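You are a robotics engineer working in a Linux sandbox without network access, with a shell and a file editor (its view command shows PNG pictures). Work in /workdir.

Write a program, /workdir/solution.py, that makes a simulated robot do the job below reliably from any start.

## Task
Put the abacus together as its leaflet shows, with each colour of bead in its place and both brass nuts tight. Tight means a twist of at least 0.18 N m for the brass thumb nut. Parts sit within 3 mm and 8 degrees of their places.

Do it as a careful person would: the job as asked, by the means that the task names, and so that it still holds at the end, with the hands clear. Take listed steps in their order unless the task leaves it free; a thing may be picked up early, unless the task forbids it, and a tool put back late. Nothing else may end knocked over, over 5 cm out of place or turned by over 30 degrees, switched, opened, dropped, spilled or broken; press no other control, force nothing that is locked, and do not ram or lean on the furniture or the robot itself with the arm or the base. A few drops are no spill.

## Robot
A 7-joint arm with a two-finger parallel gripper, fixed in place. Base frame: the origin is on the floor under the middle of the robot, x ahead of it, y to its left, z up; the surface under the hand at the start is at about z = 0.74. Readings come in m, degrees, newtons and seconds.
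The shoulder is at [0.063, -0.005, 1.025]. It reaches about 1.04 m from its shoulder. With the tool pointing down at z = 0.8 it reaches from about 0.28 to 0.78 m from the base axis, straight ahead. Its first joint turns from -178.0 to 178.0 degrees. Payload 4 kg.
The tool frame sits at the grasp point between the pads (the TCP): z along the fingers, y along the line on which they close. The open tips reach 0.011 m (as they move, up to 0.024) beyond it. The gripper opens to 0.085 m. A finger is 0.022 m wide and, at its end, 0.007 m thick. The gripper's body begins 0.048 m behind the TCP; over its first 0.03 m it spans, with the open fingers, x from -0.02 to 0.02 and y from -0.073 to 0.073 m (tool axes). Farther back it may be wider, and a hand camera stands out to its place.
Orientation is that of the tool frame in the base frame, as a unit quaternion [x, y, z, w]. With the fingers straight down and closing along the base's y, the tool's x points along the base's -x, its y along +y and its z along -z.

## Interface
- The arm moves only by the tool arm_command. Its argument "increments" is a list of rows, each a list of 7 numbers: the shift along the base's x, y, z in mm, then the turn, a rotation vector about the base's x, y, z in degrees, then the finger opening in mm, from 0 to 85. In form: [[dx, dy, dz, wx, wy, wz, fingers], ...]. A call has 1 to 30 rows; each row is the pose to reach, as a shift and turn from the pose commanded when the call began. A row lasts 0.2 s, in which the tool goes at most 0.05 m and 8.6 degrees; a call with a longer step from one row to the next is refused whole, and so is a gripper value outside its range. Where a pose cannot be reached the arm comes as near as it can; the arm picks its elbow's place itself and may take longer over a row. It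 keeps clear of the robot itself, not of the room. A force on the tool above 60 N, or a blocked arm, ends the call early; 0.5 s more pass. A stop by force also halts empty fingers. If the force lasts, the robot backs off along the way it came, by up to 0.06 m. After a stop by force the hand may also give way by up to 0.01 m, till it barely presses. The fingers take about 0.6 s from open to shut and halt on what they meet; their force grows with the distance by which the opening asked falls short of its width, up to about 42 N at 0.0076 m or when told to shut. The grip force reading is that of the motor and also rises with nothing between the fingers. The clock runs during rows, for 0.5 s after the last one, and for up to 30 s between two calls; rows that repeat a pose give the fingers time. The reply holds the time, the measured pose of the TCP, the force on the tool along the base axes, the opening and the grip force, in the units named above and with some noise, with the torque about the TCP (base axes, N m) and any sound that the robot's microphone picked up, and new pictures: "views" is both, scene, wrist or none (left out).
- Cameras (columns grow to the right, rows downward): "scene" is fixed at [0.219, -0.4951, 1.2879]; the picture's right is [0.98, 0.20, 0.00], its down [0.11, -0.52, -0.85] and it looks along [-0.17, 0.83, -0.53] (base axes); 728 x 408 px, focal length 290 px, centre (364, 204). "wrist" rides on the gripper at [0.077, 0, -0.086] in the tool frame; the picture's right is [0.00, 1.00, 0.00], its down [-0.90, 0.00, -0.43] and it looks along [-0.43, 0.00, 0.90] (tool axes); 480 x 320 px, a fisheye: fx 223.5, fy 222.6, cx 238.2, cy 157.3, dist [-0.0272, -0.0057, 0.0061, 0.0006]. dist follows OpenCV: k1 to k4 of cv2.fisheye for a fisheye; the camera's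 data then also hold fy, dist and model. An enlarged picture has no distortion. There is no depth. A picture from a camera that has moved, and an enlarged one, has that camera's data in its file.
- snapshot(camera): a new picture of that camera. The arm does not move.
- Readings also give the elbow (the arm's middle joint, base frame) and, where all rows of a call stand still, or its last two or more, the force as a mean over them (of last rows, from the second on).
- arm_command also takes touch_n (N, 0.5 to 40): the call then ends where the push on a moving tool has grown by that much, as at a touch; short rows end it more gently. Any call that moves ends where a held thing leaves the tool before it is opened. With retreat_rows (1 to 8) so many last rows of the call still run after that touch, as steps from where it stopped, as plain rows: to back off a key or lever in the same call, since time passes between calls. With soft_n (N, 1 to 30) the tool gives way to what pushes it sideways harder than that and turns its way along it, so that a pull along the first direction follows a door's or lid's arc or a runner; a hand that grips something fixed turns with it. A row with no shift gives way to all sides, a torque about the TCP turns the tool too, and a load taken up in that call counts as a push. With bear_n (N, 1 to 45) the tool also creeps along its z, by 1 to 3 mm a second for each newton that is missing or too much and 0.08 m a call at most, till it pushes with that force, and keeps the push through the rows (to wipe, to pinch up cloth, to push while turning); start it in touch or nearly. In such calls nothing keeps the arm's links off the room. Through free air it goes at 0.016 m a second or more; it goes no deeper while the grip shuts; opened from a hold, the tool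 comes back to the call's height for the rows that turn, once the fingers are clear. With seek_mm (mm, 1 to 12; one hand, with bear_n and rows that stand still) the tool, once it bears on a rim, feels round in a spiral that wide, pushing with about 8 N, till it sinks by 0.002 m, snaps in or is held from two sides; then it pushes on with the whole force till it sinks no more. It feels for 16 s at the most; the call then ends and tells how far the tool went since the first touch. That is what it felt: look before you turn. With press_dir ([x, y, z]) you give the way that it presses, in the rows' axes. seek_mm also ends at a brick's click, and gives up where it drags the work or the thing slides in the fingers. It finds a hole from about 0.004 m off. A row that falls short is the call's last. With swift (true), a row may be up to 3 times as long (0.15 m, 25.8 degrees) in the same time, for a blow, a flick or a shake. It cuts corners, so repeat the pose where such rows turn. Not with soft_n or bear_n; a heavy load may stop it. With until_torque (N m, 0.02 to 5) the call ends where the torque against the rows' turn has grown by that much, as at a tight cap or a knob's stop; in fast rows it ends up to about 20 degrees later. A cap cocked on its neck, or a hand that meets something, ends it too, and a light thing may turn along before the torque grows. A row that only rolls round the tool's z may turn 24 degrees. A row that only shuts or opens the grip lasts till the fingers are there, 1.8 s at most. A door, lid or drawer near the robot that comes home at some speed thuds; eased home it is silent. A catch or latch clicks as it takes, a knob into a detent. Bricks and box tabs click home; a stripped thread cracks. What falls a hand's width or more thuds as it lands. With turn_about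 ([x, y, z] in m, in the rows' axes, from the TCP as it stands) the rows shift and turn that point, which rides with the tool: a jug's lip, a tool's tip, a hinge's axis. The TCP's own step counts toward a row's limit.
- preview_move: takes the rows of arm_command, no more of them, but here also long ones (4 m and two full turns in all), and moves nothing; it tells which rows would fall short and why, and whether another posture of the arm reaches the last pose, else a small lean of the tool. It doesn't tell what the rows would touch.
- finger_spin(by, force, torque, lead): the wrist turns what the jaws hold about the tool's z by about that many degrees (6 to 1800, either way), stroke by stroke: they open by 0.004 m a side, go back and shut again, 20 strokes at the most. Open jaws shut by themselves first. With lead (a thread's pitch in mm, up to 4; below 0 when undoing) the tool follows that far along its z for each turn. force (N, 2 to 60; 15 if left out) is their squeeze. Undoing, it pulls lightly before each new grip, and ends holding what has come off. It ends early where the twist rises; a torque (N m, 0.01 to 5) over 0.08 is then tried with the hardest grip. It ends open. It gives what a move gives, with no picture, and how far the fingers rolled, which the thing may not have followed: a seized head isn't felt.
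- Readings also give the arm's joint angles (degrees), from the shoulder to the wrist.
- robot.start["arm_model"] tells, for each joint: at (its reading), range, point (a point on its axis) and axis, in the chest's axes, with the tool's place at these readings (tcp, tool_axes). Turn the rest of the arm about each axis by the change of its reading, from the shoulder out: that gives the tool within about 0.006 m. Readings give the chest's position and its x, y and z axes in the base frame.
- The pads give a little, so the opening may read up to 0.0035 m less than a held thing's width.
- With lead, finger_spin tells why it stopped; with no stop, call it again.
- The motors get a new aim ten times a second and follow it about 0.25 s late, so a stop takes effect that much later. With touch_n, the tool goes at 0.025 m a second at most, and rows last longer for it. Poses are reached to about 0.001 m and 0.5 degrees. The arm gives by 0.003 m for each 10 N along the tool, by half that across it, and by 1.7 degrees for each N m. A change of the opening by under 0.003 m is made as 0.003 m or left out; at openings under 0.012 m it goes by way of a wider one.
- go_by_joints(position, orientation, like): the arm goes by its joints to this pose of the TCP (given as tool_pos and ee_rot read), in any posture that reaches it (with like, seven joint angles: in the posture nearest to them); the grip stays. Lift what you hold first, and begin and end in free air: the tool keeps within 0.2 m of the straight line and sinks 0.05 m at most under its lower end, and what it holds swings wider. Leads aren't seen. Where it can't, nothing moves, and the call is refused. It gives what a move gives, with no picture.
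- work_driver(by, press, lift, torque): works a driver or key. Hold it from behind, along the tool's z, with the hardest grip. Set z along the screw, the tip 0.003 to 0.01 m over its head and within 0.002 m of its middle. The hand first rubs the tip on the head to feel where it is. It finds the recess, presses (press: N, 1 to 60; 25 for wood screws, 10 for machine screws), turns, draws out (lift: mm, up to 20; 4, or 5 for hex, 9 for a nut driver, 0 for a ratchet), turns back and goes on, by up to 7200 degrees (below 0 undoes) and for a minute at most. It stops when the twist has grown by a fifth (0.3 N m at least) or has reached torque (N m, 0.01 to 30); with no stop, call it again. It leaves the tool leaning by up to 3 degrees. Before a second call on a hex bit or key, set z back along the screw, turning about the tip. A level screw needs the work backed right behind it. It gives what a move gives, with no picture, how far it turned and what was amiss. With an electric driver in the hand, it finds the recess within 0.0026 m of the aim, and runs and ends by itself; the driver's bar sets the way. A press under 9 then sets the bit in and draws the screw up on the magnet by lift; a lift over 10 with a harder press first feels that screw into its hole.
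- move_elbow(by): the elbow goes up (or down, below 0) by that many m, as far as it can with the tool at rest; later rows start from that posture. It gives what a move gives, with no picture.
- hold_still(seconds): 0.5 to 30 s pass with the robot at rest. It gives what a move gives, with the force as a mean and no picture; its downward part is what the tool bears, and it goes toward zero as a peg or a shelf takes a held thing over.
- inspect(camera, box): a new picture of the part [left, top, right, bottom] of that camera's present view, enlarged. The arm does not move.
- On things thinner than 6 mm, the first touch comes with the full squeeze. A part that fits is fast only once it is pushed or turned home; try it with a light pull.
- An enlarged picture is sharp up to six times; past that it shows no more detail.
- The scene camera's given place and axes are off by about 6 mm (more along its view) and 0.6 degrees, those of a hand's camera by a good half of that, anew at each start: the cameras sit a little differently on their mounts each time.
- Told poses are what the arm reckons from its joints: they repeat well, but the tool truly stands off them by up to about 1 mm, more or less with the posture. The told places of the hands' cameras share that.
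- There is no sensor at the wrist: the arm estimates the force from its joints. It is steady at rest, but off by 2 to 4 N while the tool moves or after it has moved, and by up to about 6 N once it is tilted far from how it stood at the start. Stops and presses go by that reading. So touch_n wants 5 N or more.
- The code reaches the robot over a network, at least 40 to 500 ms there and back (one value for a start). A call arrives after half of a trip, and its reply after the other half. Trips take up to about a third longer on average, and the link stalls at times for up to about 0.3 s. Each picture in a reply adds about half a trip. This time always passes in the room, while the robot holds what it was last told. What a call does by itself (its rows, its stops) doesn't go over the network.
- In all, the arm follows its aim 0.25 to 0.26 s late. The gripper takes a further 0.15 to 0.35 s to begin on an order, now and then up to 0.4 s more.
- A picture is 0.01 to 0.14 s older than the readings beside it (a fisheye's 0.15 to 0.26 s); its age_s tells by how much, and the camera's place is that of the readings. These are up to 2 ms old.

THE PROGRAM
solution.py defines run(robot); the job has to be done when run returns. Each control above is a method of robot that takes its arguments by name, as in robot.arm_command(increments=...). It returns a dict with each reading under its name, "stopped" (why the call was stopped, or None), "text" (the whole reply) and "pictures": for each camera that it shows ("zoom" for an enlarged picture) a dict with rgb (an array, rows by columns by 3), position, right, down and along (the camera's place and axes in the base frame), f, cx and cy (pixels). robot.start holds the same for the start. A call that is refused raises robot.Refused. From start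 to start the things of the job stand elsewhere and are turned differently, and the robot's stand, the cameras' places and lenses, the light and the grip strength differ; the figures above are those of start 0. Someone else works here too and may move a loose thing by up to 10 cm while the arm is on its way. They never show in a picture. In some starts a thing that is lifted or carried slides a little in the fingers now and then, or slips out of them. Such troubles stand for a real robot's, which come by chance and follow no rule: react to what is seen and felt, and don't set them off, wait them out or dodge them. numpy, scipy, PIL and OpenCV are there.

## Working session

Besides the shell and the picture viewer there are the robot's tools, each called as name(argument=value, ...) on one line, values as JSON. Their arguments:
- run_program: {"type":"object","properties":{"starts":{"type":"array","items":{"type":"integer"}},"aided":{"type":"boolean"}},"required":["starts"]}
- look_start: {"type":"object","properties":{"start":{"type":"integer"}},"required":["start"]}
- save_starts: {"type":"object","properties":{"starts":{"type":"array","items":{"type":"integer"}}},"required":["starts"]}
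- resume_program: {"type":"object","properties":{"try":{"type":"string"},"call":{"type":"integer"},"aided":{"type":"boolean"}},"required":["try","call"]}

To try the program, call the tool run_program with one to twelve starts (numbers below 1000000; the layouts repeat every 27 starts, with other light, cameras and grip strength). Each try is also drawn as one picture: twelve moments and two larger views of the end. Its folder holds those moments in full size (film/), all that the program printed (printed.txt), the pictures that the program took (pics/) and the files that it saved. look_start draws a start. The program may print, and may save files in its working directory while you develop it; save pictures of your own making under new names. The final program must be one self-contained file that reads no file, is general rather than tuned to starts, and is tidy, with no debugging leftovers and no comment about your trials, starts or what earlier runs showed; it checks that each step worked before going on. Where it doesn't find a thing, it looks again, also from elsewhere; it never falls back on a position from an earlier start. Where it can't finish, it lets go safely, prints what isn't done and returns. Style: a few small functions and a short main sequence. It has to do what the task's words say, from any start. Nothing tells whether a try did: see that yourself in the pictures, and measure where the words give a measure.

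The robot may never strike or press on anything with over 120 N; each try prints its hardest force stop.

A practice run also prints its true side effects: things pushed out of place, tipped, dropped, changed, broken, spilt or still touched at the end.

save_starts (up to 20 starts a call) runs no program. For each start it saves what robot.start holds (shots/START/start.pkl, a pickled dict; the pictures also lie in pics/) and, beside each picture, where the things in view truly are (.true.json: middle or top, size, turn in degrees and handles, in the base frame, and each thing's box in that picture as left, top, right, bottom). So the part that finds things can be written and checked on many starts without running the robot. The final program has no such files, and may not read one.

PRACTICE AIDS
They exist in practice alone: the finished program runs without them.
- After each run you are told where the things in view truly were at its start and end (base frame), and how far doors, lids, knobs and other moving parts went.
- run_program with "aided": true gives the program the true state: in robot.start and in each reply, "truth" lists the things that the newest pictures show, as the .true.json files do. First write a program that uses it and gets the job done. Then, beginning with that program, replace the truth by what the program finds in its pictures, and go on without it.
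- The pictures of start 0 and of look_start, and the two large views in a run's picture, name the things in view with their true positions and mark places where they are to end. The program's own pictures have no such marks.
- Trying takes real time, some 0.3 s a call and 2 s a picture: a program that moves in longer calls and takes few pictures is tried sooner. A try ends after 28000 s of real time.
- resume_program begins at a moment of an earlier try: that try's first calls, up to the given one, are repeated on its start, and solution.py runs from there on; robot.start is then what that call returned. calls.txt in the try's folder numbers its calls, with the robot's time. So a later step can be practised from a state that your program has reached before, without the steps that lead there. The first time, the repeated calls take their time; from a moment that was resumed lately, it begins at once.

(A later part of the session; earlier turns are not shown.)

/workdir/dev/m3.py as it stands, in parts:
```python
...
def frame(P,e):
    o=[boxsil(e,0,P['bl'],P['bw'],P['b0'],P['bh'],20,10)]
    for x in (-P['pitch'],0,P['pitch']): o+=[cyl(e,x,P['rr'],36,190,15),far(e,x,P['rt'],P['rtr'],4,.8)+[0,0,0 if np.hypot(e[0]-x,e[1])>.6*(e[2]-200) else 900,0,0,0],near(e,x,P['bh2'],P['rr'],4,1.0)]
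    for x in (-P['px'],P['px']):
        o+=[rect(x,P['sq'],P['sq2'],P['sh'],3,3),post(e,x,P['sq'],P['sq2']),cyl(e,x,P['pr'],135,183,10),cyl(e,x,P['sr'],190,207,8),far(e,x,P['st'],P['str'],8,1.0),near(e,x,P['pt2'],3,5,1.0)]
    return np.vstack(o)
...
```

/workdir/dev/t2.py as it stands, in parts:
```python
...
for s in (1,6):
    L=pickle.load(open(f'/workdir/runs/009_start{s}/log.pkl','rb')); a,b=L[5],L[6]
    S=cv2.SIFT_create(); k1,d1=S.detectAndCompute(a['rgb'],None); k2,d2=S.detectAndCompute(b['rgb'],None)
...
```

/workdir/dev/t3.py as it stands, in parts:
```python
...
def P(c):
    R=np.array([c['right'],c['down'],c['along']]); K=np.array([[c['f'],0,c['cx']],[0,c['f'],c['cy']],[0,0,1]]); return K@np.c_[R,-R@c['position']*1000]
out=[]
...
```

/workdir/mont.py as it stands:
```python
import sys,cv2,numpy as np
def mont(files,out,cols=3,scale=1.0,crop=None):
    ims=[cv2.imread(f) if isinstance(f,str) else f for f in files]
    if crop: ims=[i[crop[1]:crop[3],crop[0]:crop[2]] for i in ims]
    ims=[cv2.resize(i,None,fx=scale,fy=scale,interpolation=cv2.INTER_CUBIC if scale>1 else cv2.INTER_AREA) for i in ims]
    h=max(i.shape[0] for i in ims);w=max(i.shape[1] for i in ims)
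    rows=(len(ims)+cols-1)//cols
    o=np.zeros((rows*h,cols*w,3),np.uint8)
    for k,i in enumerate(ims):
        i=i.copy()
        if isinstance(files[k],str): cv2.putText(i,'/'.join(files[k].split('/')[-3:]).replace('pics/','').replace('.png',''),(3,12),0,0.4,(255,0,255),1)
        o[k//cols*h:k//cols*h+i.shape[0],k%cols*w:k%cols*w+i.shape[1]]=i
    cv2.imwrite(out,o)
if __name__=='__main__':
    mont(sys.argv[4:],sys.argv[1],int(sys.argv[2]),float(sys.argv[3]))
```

View /workdir/tmp/a.png

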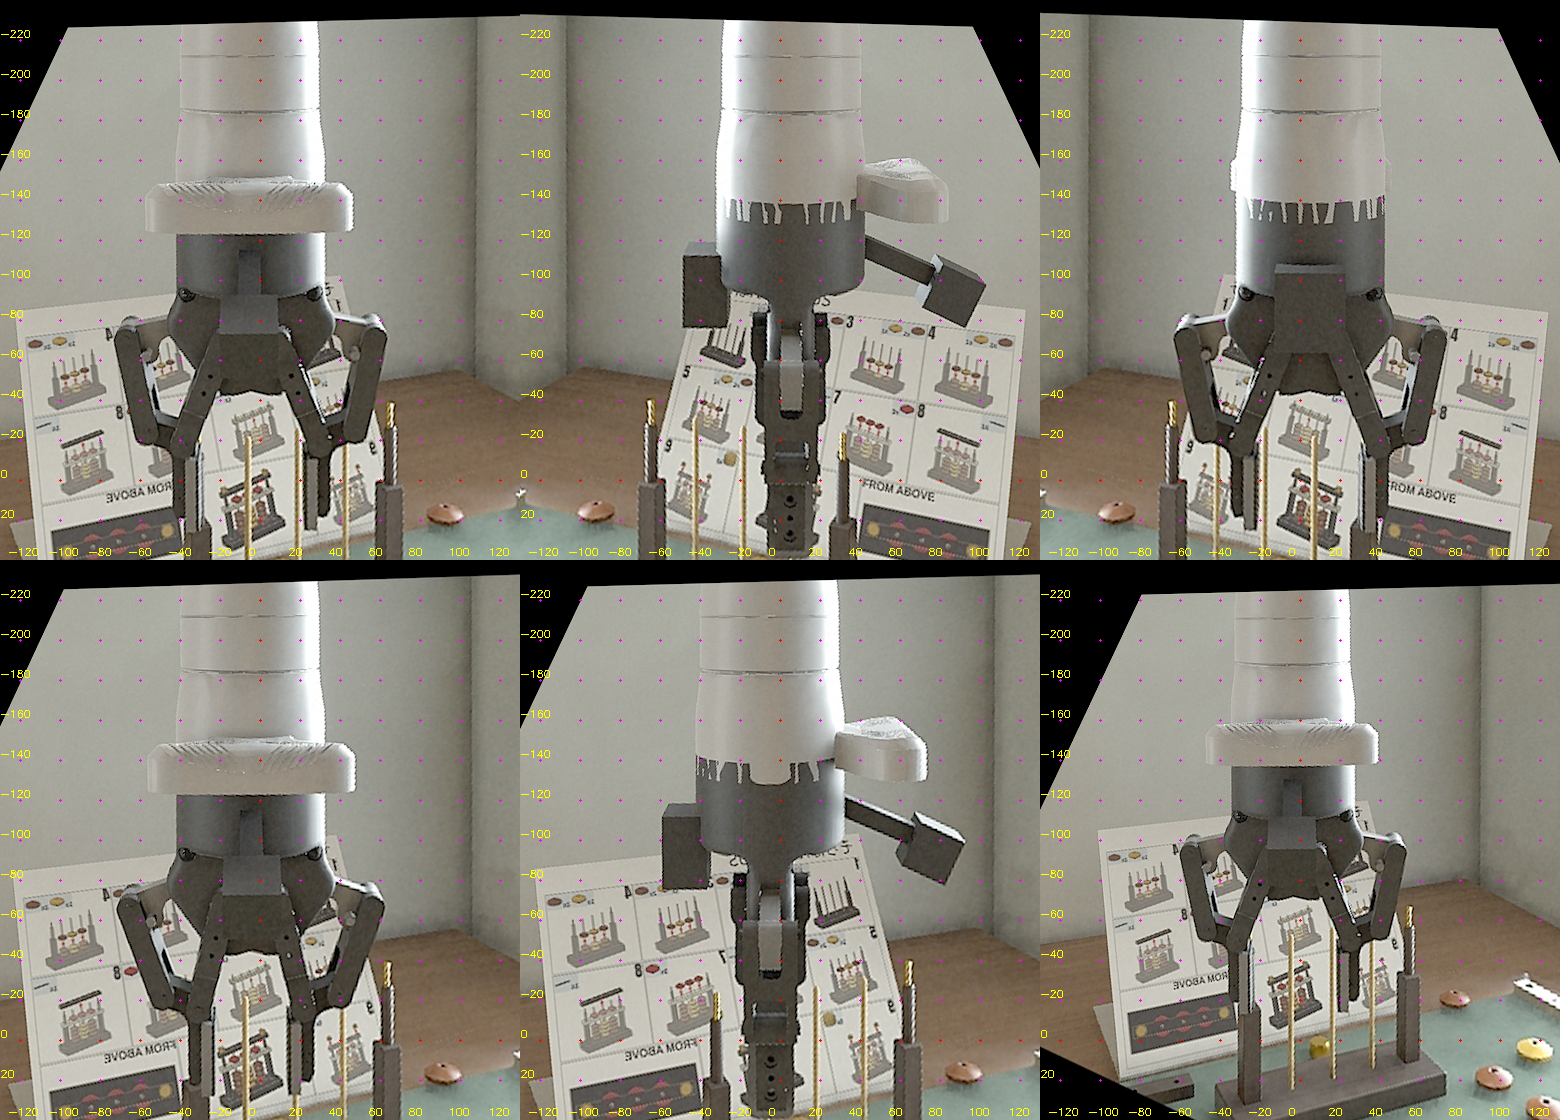

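```bash
cd /workdir && cat > src/a_geom.py <<'E'
"""Puts the abacus together: lower beads, beam, red beads, top bar and both thumb nuts.

Things are found and measured by matching their outlines to the edges in wrist pictures.
Lengths are in mm, angles in degrees; a pose is a 4x4 matrix, in the base frame unless noted.
"""
from dataclasses import dataclass, replace
from functools import partial
from itertools import product
from typing import Callable

import cv2
import numpy as np
from numpy.linalg import inv, norm
from scipy import fft
from scipy.optimize import least_squares
from scipy.spatial.transform import Rotation

TABLE, MAT_TOP = 740.0, 748.5
SHOULDER = np.array([60.0, 0.0, 1025.0])
WRIST, REACH = 309.5, 728.0    # from the TCP to the wrist, and from there to the shoulder at most
TRAVEL_Z, SURVEY_Z = 1040.0, 1110.0

# The frame: places along its row, and heights over its foot.
RODS, STUDS = (-50, 0, 50), (-98, 98)
BASE_TOP, LEDGE, POST_TOP, ROD_TOP, STUD_TOP = 32, 132, 188, 202, 210
NUT_TORQUE = 0.3


class Trouble(Exception):
    """A step has failed."""


# ---------------------------------------------------------------- geometry

def pose(at=(0, 0, 0), turn=(0, 0, 0)):
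    m = np.eye(4)
    m[:3, :3] = cv2.Rodrigues(np.radians(turn))[0]
    m[:3, 3] = at
    return m


def yawed(angle):
    return pose(turn=(0, 0, angle))


def raised(m, by):
    return pose((0, 0, by)) @ m


def moved(m, points):
    return np.asarray(points) @ m[:3, :3].T + m[:3, 3]


def turn_of(m):
    return Rotation.from_matrix(m[:3, :3]).as_rotvec(degrees=True)


def tilt_of(m):
    return np.degrees(np.arccos(min(1, abs(m[2, 2]))))


def distance(a, b):
    return norm(a[:3, 3] - b[:3, 3])


DOWN = pose(turn=(180, 0, 0))


def from_polar(azimuth, radius, z, lean=0, cant=0, roll=0):
    """Tool pose about the arm's first joint; lean points the fingers outward, roll 0 has the camera outside."""
    column = pose((*SHOULDER[:2], 0), (0, 0, azimuth))
    return column @ pose((radius, 0, z), (cant, -lean, 0)) @ yawed(roll) @ DOWN


def to_polar(m):
    x, y = m[:2, 3] - SHOULDER[:2]
    azimuth = np.degrees(np.arctan2(y, x))
    local = yawed(-azimuth) @ m
    lean, cant = local[:2, 2] / max(norm(local[:2, 2]), 1e-9) * tilt_of(local)
    upright = pose(turn=(-cant, lean, 0)) @ local
    roll = np.degrees(np.arctan2(upright[1, 0], upright[0, 0]))
    return np.array([azimuth, np.hypot(x, y), m[2, 3], lean, cant, roll])


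def within_reach(polar):
    """The tool pose at these polar coordinates, leaned outward as far as the arm needs."""
    for extra in range(60):
        m = from_polar(*np.add(polar, [0, 0, 0, extra, 0, 0]))
        if norm(moved(m, (0, 0, -WRIST)) - SHOULDER) < REACH - 8:
            return m
    raise Trouble("a place is out of reach")


E
cat > src/b_shapes.py <<'E'
# ---------------------------------------------------------------- shapes
# An outline is an array of rows (point, direction) in the thing's own frame, as seen from `eye`.

def line(a, b, n):
    a, b = np.array(a, float), np.array(b, float)
    return np.hstack([np.linspace(a, b, 2 * n + 1)[1::2], np.tile((b - a) / norm(b - a), (n, 1))])


def arc(eye, x, z, radius, n, side="all"):
    middle = np.arctan2(eye[1], eye[0] - x) + np.pi * (side == "far")
    a = middle + np.linspace(-1, 1, 2 * n + 1)[1::2] * (np.pi if side == "all" else 1.45)
    return np.c_[x + radius * np.cos(a), radius * np.sin(a), np.full(n, z), -np.sin(a), np.cos(a), np.zeros(n)]


def shaft(eye, x, low, high, radius, n):
    middle = np.arctan2(eye[1], eye[0] - x)
    spread = np.arccos(min(1, radius / np.hypot(eye[1], eye[0] - x)))
    sides = [(x + radius * np.cos(a), radius * np.sin(a)) for a in (middle - spread, middle + spread)]
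    return np.vstack([line((*side, low), (*side, high), n) for side in sides])


def slab(eye, length, width, low, high, n, m):
    edges = []
    for s in (-1, 1):
        z = low if s * eye[1] > width else high
        edges.append(line((2 - length, s * width, z), (length - 2, s * width, z), n))
        z = low if s * eye[0] > length else high
        edges.append(line((s * length, 2 - width, z), (s * length, width - 2, z), m))
    return np.vstack(edges)


def bead_outline(eye):
    return np.vstack([arc(eye, 0, 2, 21, 24, "far"), arc(eye, 0, -2, 21, 24, "near"), arc(eye, 0, 8.7, 3.4, 20)])


def nut_outline(eye):
    return np.vstack([arc(eye, 0, 4.7, 13, 14, "far"), arc(eye, 0, -6, 13, 14, "near"), arc(eye, 0, 8, 10.9, 40)])


def bar_outline(eye, end_hole):
    holes = [arc(eye, x, 8, 3.25, 10) for x in RODS] + [arc(eye, x, 8, end_hole, 14) for x in STUDS]
    return np.vstack([slab(eye, 116, 12, -8, 8, 30, 5)] + holes)


def frame_outline(eye, filled=BASE_TOP):
    """What is left in sight of the frame once it is filled to the given height."""
    edges = [slab(eye, 124.3, 42.1, 6, 30.3, 20, 12)]
    for x in RODS if filled < POST_TOP else ():
        edges += [shaft(eye, x, filled + 4, ROD_TOP - 8, 3, 12), arc(eye, x, ROD_TOP, 1.3, 4, "far")]
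    for x in STUDS:
        edges += [shaft(eye, x, max(filled, POST_TOP), STUD_TOP - 2, 3, 6), arc(eye, x, STUD_TOP, 2.1, 8, "far")]
        if filled < POST_TOP:
            edges.append(shaft(eye, x, max(filled, LEDGE) + 3, POST_TOP - 4, 6, 8))
    return np.vstack(edges)


def mat_outline(eye):
    return slab(eye, 374, 166, 0, 0, 120, 60)


@dataclass(frozen=True)
class Shape:
    name: str
    outline: Callable
    half: tuple            # half of its length, width and height
    scan_z: float          # own height of the edges by which it is sought from above
    origin_z: float        # height of its origin over the mat
    is_round: bool = False


BEAD = Shape("bead", bead_outline, (21, 21, 10), 0, 10, True)
NUT = Shape("nut", nut_outline, (13, 13, 8), 8, 8, True)
BEAM = Shape("beam", partial(bar_outline, end_hole=6.3), (116, 12, 8), 8, 8)
TOP_BAR = Shape("top bar", partial(bar_outline, end_hole=3.2), (116, 12, 8), 8, 8)
FRAME = Shape("frame", frame_outline, (125, 42.5, BASE_TOP), 30.3, 0)
MAT = Shape("mat", mat_outline, (374, 166, 0), 0, 0)


@dataclass(eq=False)
class Thing:
    shape: Shape
    pose: np.ndarray
    score: float = 0       # share of its outline that the picture shows
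    colour: str = ""


def fingertip(opening):
    """How far the fingers reach beyond the TCP."""
    return np.sqrt(57.15 ** 2 - (opening / 2 - 5.1) ** 2) - 32.2


def hand_spheres(opening):
    """The hand as rows (x, y, z, radius) in the tool frame."""
    y, tip = opening / 2, fingertip(opening)
    finger = [(x, y + dy, tip, 0) for x in (-11, 0, 11) for dy in (0, 7)]
    finger += [(x, y + 6.5, tip - dz, 6.5) for x in (-5, 5) for dz in (10, 21, 32)]
    finger += [(0, y + 17, tip - 50, 15), (0, y / 2 + 36, -50, 15), (0, 52, -72, 17),
               (0, 14, -67, 22), (58, 24, -145, 23)]
    body = [(80, 0, -95, 20), (55, 0, -108, 12), (-38, 0, -88, 20), (-38, 0, -105, 20)]
    body += [(0, 0, z, 40 if z > -220 else 48) for z in range(-115, -330, -30)]
    return np.vstack([finger, np.multiply(finger, (1, -1, 1, 1)), body])


E
cat > src/c_vision.py <<'E'
# ---------------------------------------------------------------- vision

def sample(image, uv):
    flat = np.reshape(uv, (-1, uv.shape[-2], 2)).astype(np.float32)
    values = cv2.remap(image, flat, None, cv2.INTER_LINEAR, borderMode=cv2.BORDER_REPLICATE)
    return values.reshape(uv.shape[:-1] + image.shape[2:])


def edge_field(rgb):
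    """Edge directions as complex numbers of twice the angle; clear edges have a length near 1."""
    red, green, blue = np.moveaxis(np.sqrt(rgb + 10), -1, 0)
    layers = np.dstack([(red + green + blue) / 3, 1.5 * (red - green), green - blue])
    slope = cv2.Scharr(layers, -1, 1, 0) + 1j * cv2.Scharr(layers, -1, 0, 1)
    return ((slope ** 2).sum(2) / ((abs(slope) ** 2).sum(2) + 2.5 ** 2)).astype(np.complex64)


class View:
    """An enlarged wrist picture; `mount` is the shared correction of the camera's told place."""

    def __init__(self, picture, mount, screens):
        axes = Rotation.from_matrix(np.column_stack([picture[k] for k in ("right", "down", "along")]))
        self.told = pose(np.multiply(picture["position"], 1000), axes.as_rotvec(degrees=True))
        self.mount, self.f = mount, picture["f"]
        self.centre = np.array([picture["cx"], picture["cy"]]) - 0.5
        self.rgb = cv2.GaussianBlur(picture["rgb"].astype(np.float32), (0, 0), 0.8)
        self.field = edge_field(self.rgb)[..., None].view(np.float32)
        self.free = np.zeros(self.rgb.shape[:2], np.uint8)
        self.free[4:-4, 4:-4] = 1
        for corners in screens:
            cv2.fillConvexPoly(self.free, cv2.convexHull(self.pixels(corners).astype(np.int32)), 0)

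    @property
    def camera(self):
        return self.told @ self.mount

    def project(self, local):
        return local[..., :2] / np.maximum(local[..., 2:], 1) * self.f + self.centre

    def pixels(self, points):
        return self.project(moved(inv(self.camera), points))

    def scale(self, thing):
        """Pixels per mm at the thing."""
        return self.f / max(50, (inv(self.camera) @ thing.pose)[2, 3])

    def trace(self, thing):
        """The thing's outline: its points, their pixels and normals, and which of them are in sight."""
        local = inv(self.camera) @ thing.pose
        points, directions = np.hsplit(thing.shape.outline(inv(local)[:3, 3]), 2)
        uv = self.project(moved(local, points))
        along = self.project(moved(local, points + 0.01 * directions)) - uv
        normals = along[:, ::-1] * (1, -1) / (norm(along, axis=1, keepdims=True) + 1e-12)
        return points, uv, normals, sample(self.free, uv) > 0

    def agreement(self, thing, shifts=((0, 0),), least_seen=0.6):
        """How well the picture's edges follow the outline, for each shift of it in pixels."""
        _, uv, normals, seen = self.trace(thing)
        x, y = normals.T * seen
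        field = sample(self.field, uv + np.array(shifts)[:, None])
        total = field[..., 0] @ (x * x - y * y) + field[..., 1] @ (2 * x * y)
        return total / max(seen.sum(), least_seen * len(seen))

    def matches(self, thing, reach):
        """Outline points, their normals, the strong edges within `reach` pixels of them, and weights."""
        points, uv, normals, seen = self.trace(thing)
        steps = np.arange(-reach - 1, reach + 1.1, 0.5)
        across = uv[:, None] + steps[:, None] * normals[:, None]
        profile = sum(sample(self.rgb, across + k * normals[:, None, ::-1] * (1, -1)) for k in (-1, 0, 1)) / 3
        slope = norm(profile[:, 2:] - profile[:, :-2], axis=2)
        before, here, after, steps = slope[:, :-2], slope[:, 1:-1], slope[:, 2:], steps[2:-2]
        merit = here * ((here >= after) & (here > before)) * np.exp(-(steps / reach) ** 2)
        best = np.arange(len(uv)), merit.argmax(1)
        bend = np.minimum(before[best] - 2 * here[best] + after[best], -1e-6)
        offset = steps[best[1]] + 0.25 * np.clip((before[best] - after[best]) / bend, -1, 1)
        weights = np.clip((merit[best] - 1.5) / 6, 0, 1) * seen
        return points, normals, uv + offset[:, None] * normals, weights


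def solve(start, spread, sightings, tolerance):
    """Least-squares pose, and change of the camera's mount, for (view, matches) pairs.

    `spread` tells how uncertain the pose's six coordinates are, and then those of the mount, if any.
    """
    def unpack(x):
        x = np.pad(x * spread, (0, 12 - len(x)))
        return start @ pose(x[:3], x[3:6]), pose(x[6:9], x[9:])

    def misfit(x):
        at, mount = unpack(x)
        errors = [x]
        for view, (points, normals, edges, weights) in sightings:
            uv = view.project(moved(inv(view.camera @ mount) @ at, points))
            error = ((uv - edges) * normals).sum(1) / tolerance
            errors.append(weights * np.sign(error) * np.sqrt(np.log1p(error ** 2)))
        return np.concatenate(errors)

    return unpack(least_squares(misfit, np.zeros(len(spread)), max_nfev=8).x)


def measure(view, thing, spread, slack, variants=(np.eye(4),)):
    """The thing as the view shows it, up to `slack` from where it was thought to be."""
    scale = view.scale(thing)
    steps = np.linspace(-slack, slack, 2 * int(min(slack * scale, 22)) + 3) * scale
    shifts = np.array(list(product(steps, steps)))
    scores = np.array([view.agreement(replace(thing, pose=thing.pose @ v), shifts) for v in variants])
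    variant, shift = np.unravel_index(scores.argmax(), scores.shape)
    move = view.camera[:3, :2] @ shifts[shift] / scale
    ray = thing.pose[:3, 3] - view.camera[:3, 3]
    start = pose(move - ray * move[2] / ray[2]) @ thing.pose @ variants[variant]
    found = replace(thing, pose=start)
    for reach in (max(3, round(1.5 * scale)), 3, 2):
        found.pose, _ = solve(start, spread, [(view, view.matches(found, reach))], reach / 4)
    found.score = view.agreement(found)[0]
    return found


def scan(views, shape, cell, floor, most):
    """Likely things of that shape, from the edges in the views as they would lie seen from above."""
    size = 384
    middle = np.mean([view.camera[:2, 3] for view in views], axis=0)
    x, y = np.meshgrid(*(m + cell * (np.arange(size) - size / 2) for m in middle))
    ground = np.dstack([x, y, np.full_like(x, MAT_TOP + shape.origin_z + shape.scan_z)])
    field = cover = 0
    for view in views:
        uv = view.pixels(ground)
        free = sample(view.free, uv)
        field, cover = field + edge_field(sample(view.rgb, uv)) * free, cover + free
    spectrum = fft.fft2(field / np.maximum(cover, 1))
    outline = shape.outline((0.1, 0.1, 1000))
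    outline = outline[abs(outline[:, 2] - shape.scan_z) < 3]
    best, best_yaw = np.zeros((2, size, size), np.float32)
    for yaw in [0] if shape.is_round else np.arange(0, 180, np.degrees(1.5 * cell / shape.half[0])):
        columns, rows, _ = np.round(moved(yawed(yaw), outline[:, :3]) / cell).astype(int).T
        template = np.zeros((size, size), np.complex64)
        np.add.at(template, (rows, columns), -(moved(yawed(yaw), outline[:, 3:]) @ (1, 1j, 0)) ** 2)
        score = fft.ifft2(spectrum * fft.fft2(template).conj()).real / len(outline)
        best_yaw[score > best], best = yaw, np.maximum(score, best)
    peaks = zip(*np.nonzero((best > floor) & (best == cv2.dilate(best, np.ones((11, 11))))))
    things = [Thing(shape, pose((x[p], y[p], MAT_TOP + shape.origin_z), (0, 0, best_yaw[p])), best[p]) for p in peaks]
    return sorted(things, key=lambda thing: -thing.score)[:most]


E
cat > dev/t4.py <<'E'
import pickle,sys,time,json
sys.path.insert(0,'/workdir')
from mont import mont
for f in ('a_geom','b_shapes','c_vision'): exec(open(f'/workdir/src/{f}.py').read())
np.set_printoptions(suppress=True,precision=1,linewidth=200)
def draw(im,v,t,col=(255,0,255),k=1):
    _,uv,_,seen=v.trace(t)
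    for p in uv[seen]: im[int(round((p[1]+.5)*k-.5)),int(round((p[0]+.5)*k-.5))]=col
    if seen.any(): cv2.putText(im,f'{t.shape.name[:4]}{t.score*100:.0f}',tuple((uv[seen].mean(0)*k+[-20,28]).astype(int)),0,.4,(255,255,0))
TILTS=[np.eye(4)]+[pose(turn=(28*np.cos(a),28*np.sin(a),0)) for a in np.arange(8)*np.pi/4]
ims=[]
for s in (1,6):
    L=pickle.load(open(f'/workdir/runs/009_start{s}/log.pkl','rb')); M=np.eye(4)
    V=[View(c,M,[]) for c in L]; t0=time.time()
    mats=scan(V,MAT,3.5,.1,3); print('mat',[(t.pose[:2,3],round(turn_of(t.pose)[2],1),round(float(t.score),2)) for t in mats],time.time()-t0)
    fr=scan(V,FRAME,3,.1,4); print('frame',[(t.pose[:2,3],round(turn_of(t.pose)[2],1),round(float(t.score),2)) for t in fr],time.time()-t0)
    for i in (0,1,2,6):
        v=V[i]; im=np.ascontiguousarray(L[i]['rgb'][...,::-1]); draw(im,v,mats[0]); draw(im,v,measure(v,fr[0],(5,5,3,.5,.5,2),8))
        for sh,cell,fl,n in ((BEAD,2,.3,25),(NUT,2,.3,10),(TOP_BAR,2,.25,6)):
            out=[]
            for t in scan([v],sh,cell,fl,n):
                m=measure(v,t,(5,5,6,8,8,0),4,TILTS) if sh is BEAD else measure(v,t,(5,5,4,2,2,0),4) if sh is NUT else max([measure(v,replace(t,shape=k),(5,5,4,.5,1,2),6) for k in (BEAM,TOP_BAR)],key=lambda t:t.score)
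                out.append(f'{t.score*100:.0f}>{m.score*100:.0f}')
                if m.score>.45: draw(im,v,m)
            print(i,sh.name,*out,round(time.time()-t0,1))
        ims.append(im)
mont(ims,'/workdir/tmp/a.png',4,1)
E
OMP_NUM_THREADS=1 python3 dev/t4.py
```

```text
mat [(array([547. , 203.9]), np.float64(135.1), 0.63), (array([389.5, 361.4]), np.float64(135.1), 0.54), (array([652. , 102.4]), np.float64(135.1), 0.51)] 0.4797978401184082
frame [(array([581.5, 254.4]), np.float64(136.1), 0.78), (array([764.5,  86.4]), np.float64(140.3), 0.61), (array([650.5, 464.4]), np.float64(142.3), 0.6), (array([812.5, 137.4]), np.float64(134.1), 0.53)] 0.7470736503601074
0 bead 99>93 98>95 97>95 96>94 96>96 93>95 89>88 86>90 49>30 46>34 43>34 42>50 41>55 41>29 41>19 40>37 40>23 39>20 39>33 38>19 37>33 35>18 34>34 33>36 33>37 1.2
0 nut 91>91 67>51 63>51 61>48 59>41 58>41 58>43 57>46 57>30 54>48 1.4
0 top bar 53>47 53>47 52>49 52>47 51>48 50>47 1.8
1 bead 99>98 98>96 98>96 98>94 97>95 96>91 95>96 88>90 88>92 71>54 64>54 55>61 52>44 51>38 49>49 46>35 44>40 43>31 42>34 40>33 40>35 39>29 38>33 38>42 37>29 2.3
1 nut 94>93 80>84 67>53 66>55 62>48 61>42 60>40 58>50 56>47 54>45 2.5
1 top bar 51>94 46>59 45>37 43>29 42>35 42>74 2.9
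2 bead 98>96 98>96 97>94 95>95 95>91 94>91 91>89 75>57 56>46 45>45 44>44 43>43 43>36 42>46 39>19 39>28 39>30 39>24 36>27 36>22 35>19 35>32 35>33 35>33 35>32 3.3
2 nut 95>95 74>81 66>42 64>39 61>40 61>38 59>32 57>39 54>45 54>49 3.5
2 top bar 86>98 66>66 55>63 45>50 44>46 41>46 3.9
6 bead 99>97 99>95 98>97 97>95 96>94 56>89 53>47 50>27 49>36 49>38 48>51 48>23 47>29 46>44 45>36 44>47 44>60 44>46 43>32 42>39 42>19 41>49 39>30 39>26 39>32 4.4
6 nut 87>61 84>71 68>56 68>51 65>46 64>52 63>45 62>45 61>44 60>51 4.6
6 top bar 70>95 63>65 53>98 53>66 51>87 47>48 5.0
mat [(array([452.3, 260. ]), np.float64(135.1), 0.67), (array([284.3, 396.5]), np.float64(135.1), 0.5), (array([263.3, 421. ]), np.float64(135.1), 0.48)] 0.47185230255126953
frame [(array([476.3, 284.5]), np.float64(134.1), 0.78), (array([602.3, 455.5]), np.float64(138.2), 0.55), (array([710.3, 353.5]), np.float64(142.3), 0.55), (array([-132.7,  410.5]), np.float64(45.4), 0.54)] 0.73921799659729
0 bead 99>96 98>97 98>94 98>92 97>96 97>96 96>95 95>89 77>88 64>44 46>41 41>55 41>31 38>28 38>27 38>22 38>27 37>21 36>18 36>18 35>22 34>23 34>22 33>27 33>25 1.2
0 nut 64>53 64>59 64>42 63>50 61>49 58>29 56>45 56>37 55>37 54>31 1.4
0 top bar 69>93 57>69 49>52 49>85 42>42 40>39 1.8
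1 bead 99>90 99>92 99>96 97>97 97>96 97>94 95>95 89>89 57>36 56>49 52>47 51>38 48>48 46>50 44>45 44>31 43>34 42>34 42>29 40>46 40>49 39>32 39>24 38>30 37>51 2.3
1 nut 97>95 93>93 82>61 72>55 67>58 64>58 62>47 62>50 61>46 61>56 2.5
1 top bar 88>96 62>65 59>68 50>47 47>63 44>44 2.9
2 bead 98>95 98>95 98>93 97>92 96>94 93>92 93>91 93>93 89>91 64>39 62>42 59>51 52>40 51>64 48>40 44>37 41>31 37>30 37>46 36>37 36>16 35>17 34>26 34>23 34>32 3.4
2 nut 99>98 90>90 87>54 70>52 68>50 67>49 64>39 64>51 63>28 60>44 3.6
2 top bar 85>98 62>62 60>62 53>51 48>46 45>40 4.1
6 bead 99>97 98>95 96>91 55>55 54>33 53>47 52>52 52>45 48>24 47>15 46>39 45>35 44>35 44>44 44>42 43>40 43>47 43>23 43>36 43>43 43>42 42>29 42>33 41>36 41>33 4.6
6 nut 96>94 83>65 79>54 69>54 68>47 67>49 65>51 64>50 63>50 63>49 4.8
6 top bar 85>94 63>68 57>64 53>50 50>52 46>38 5.2
```

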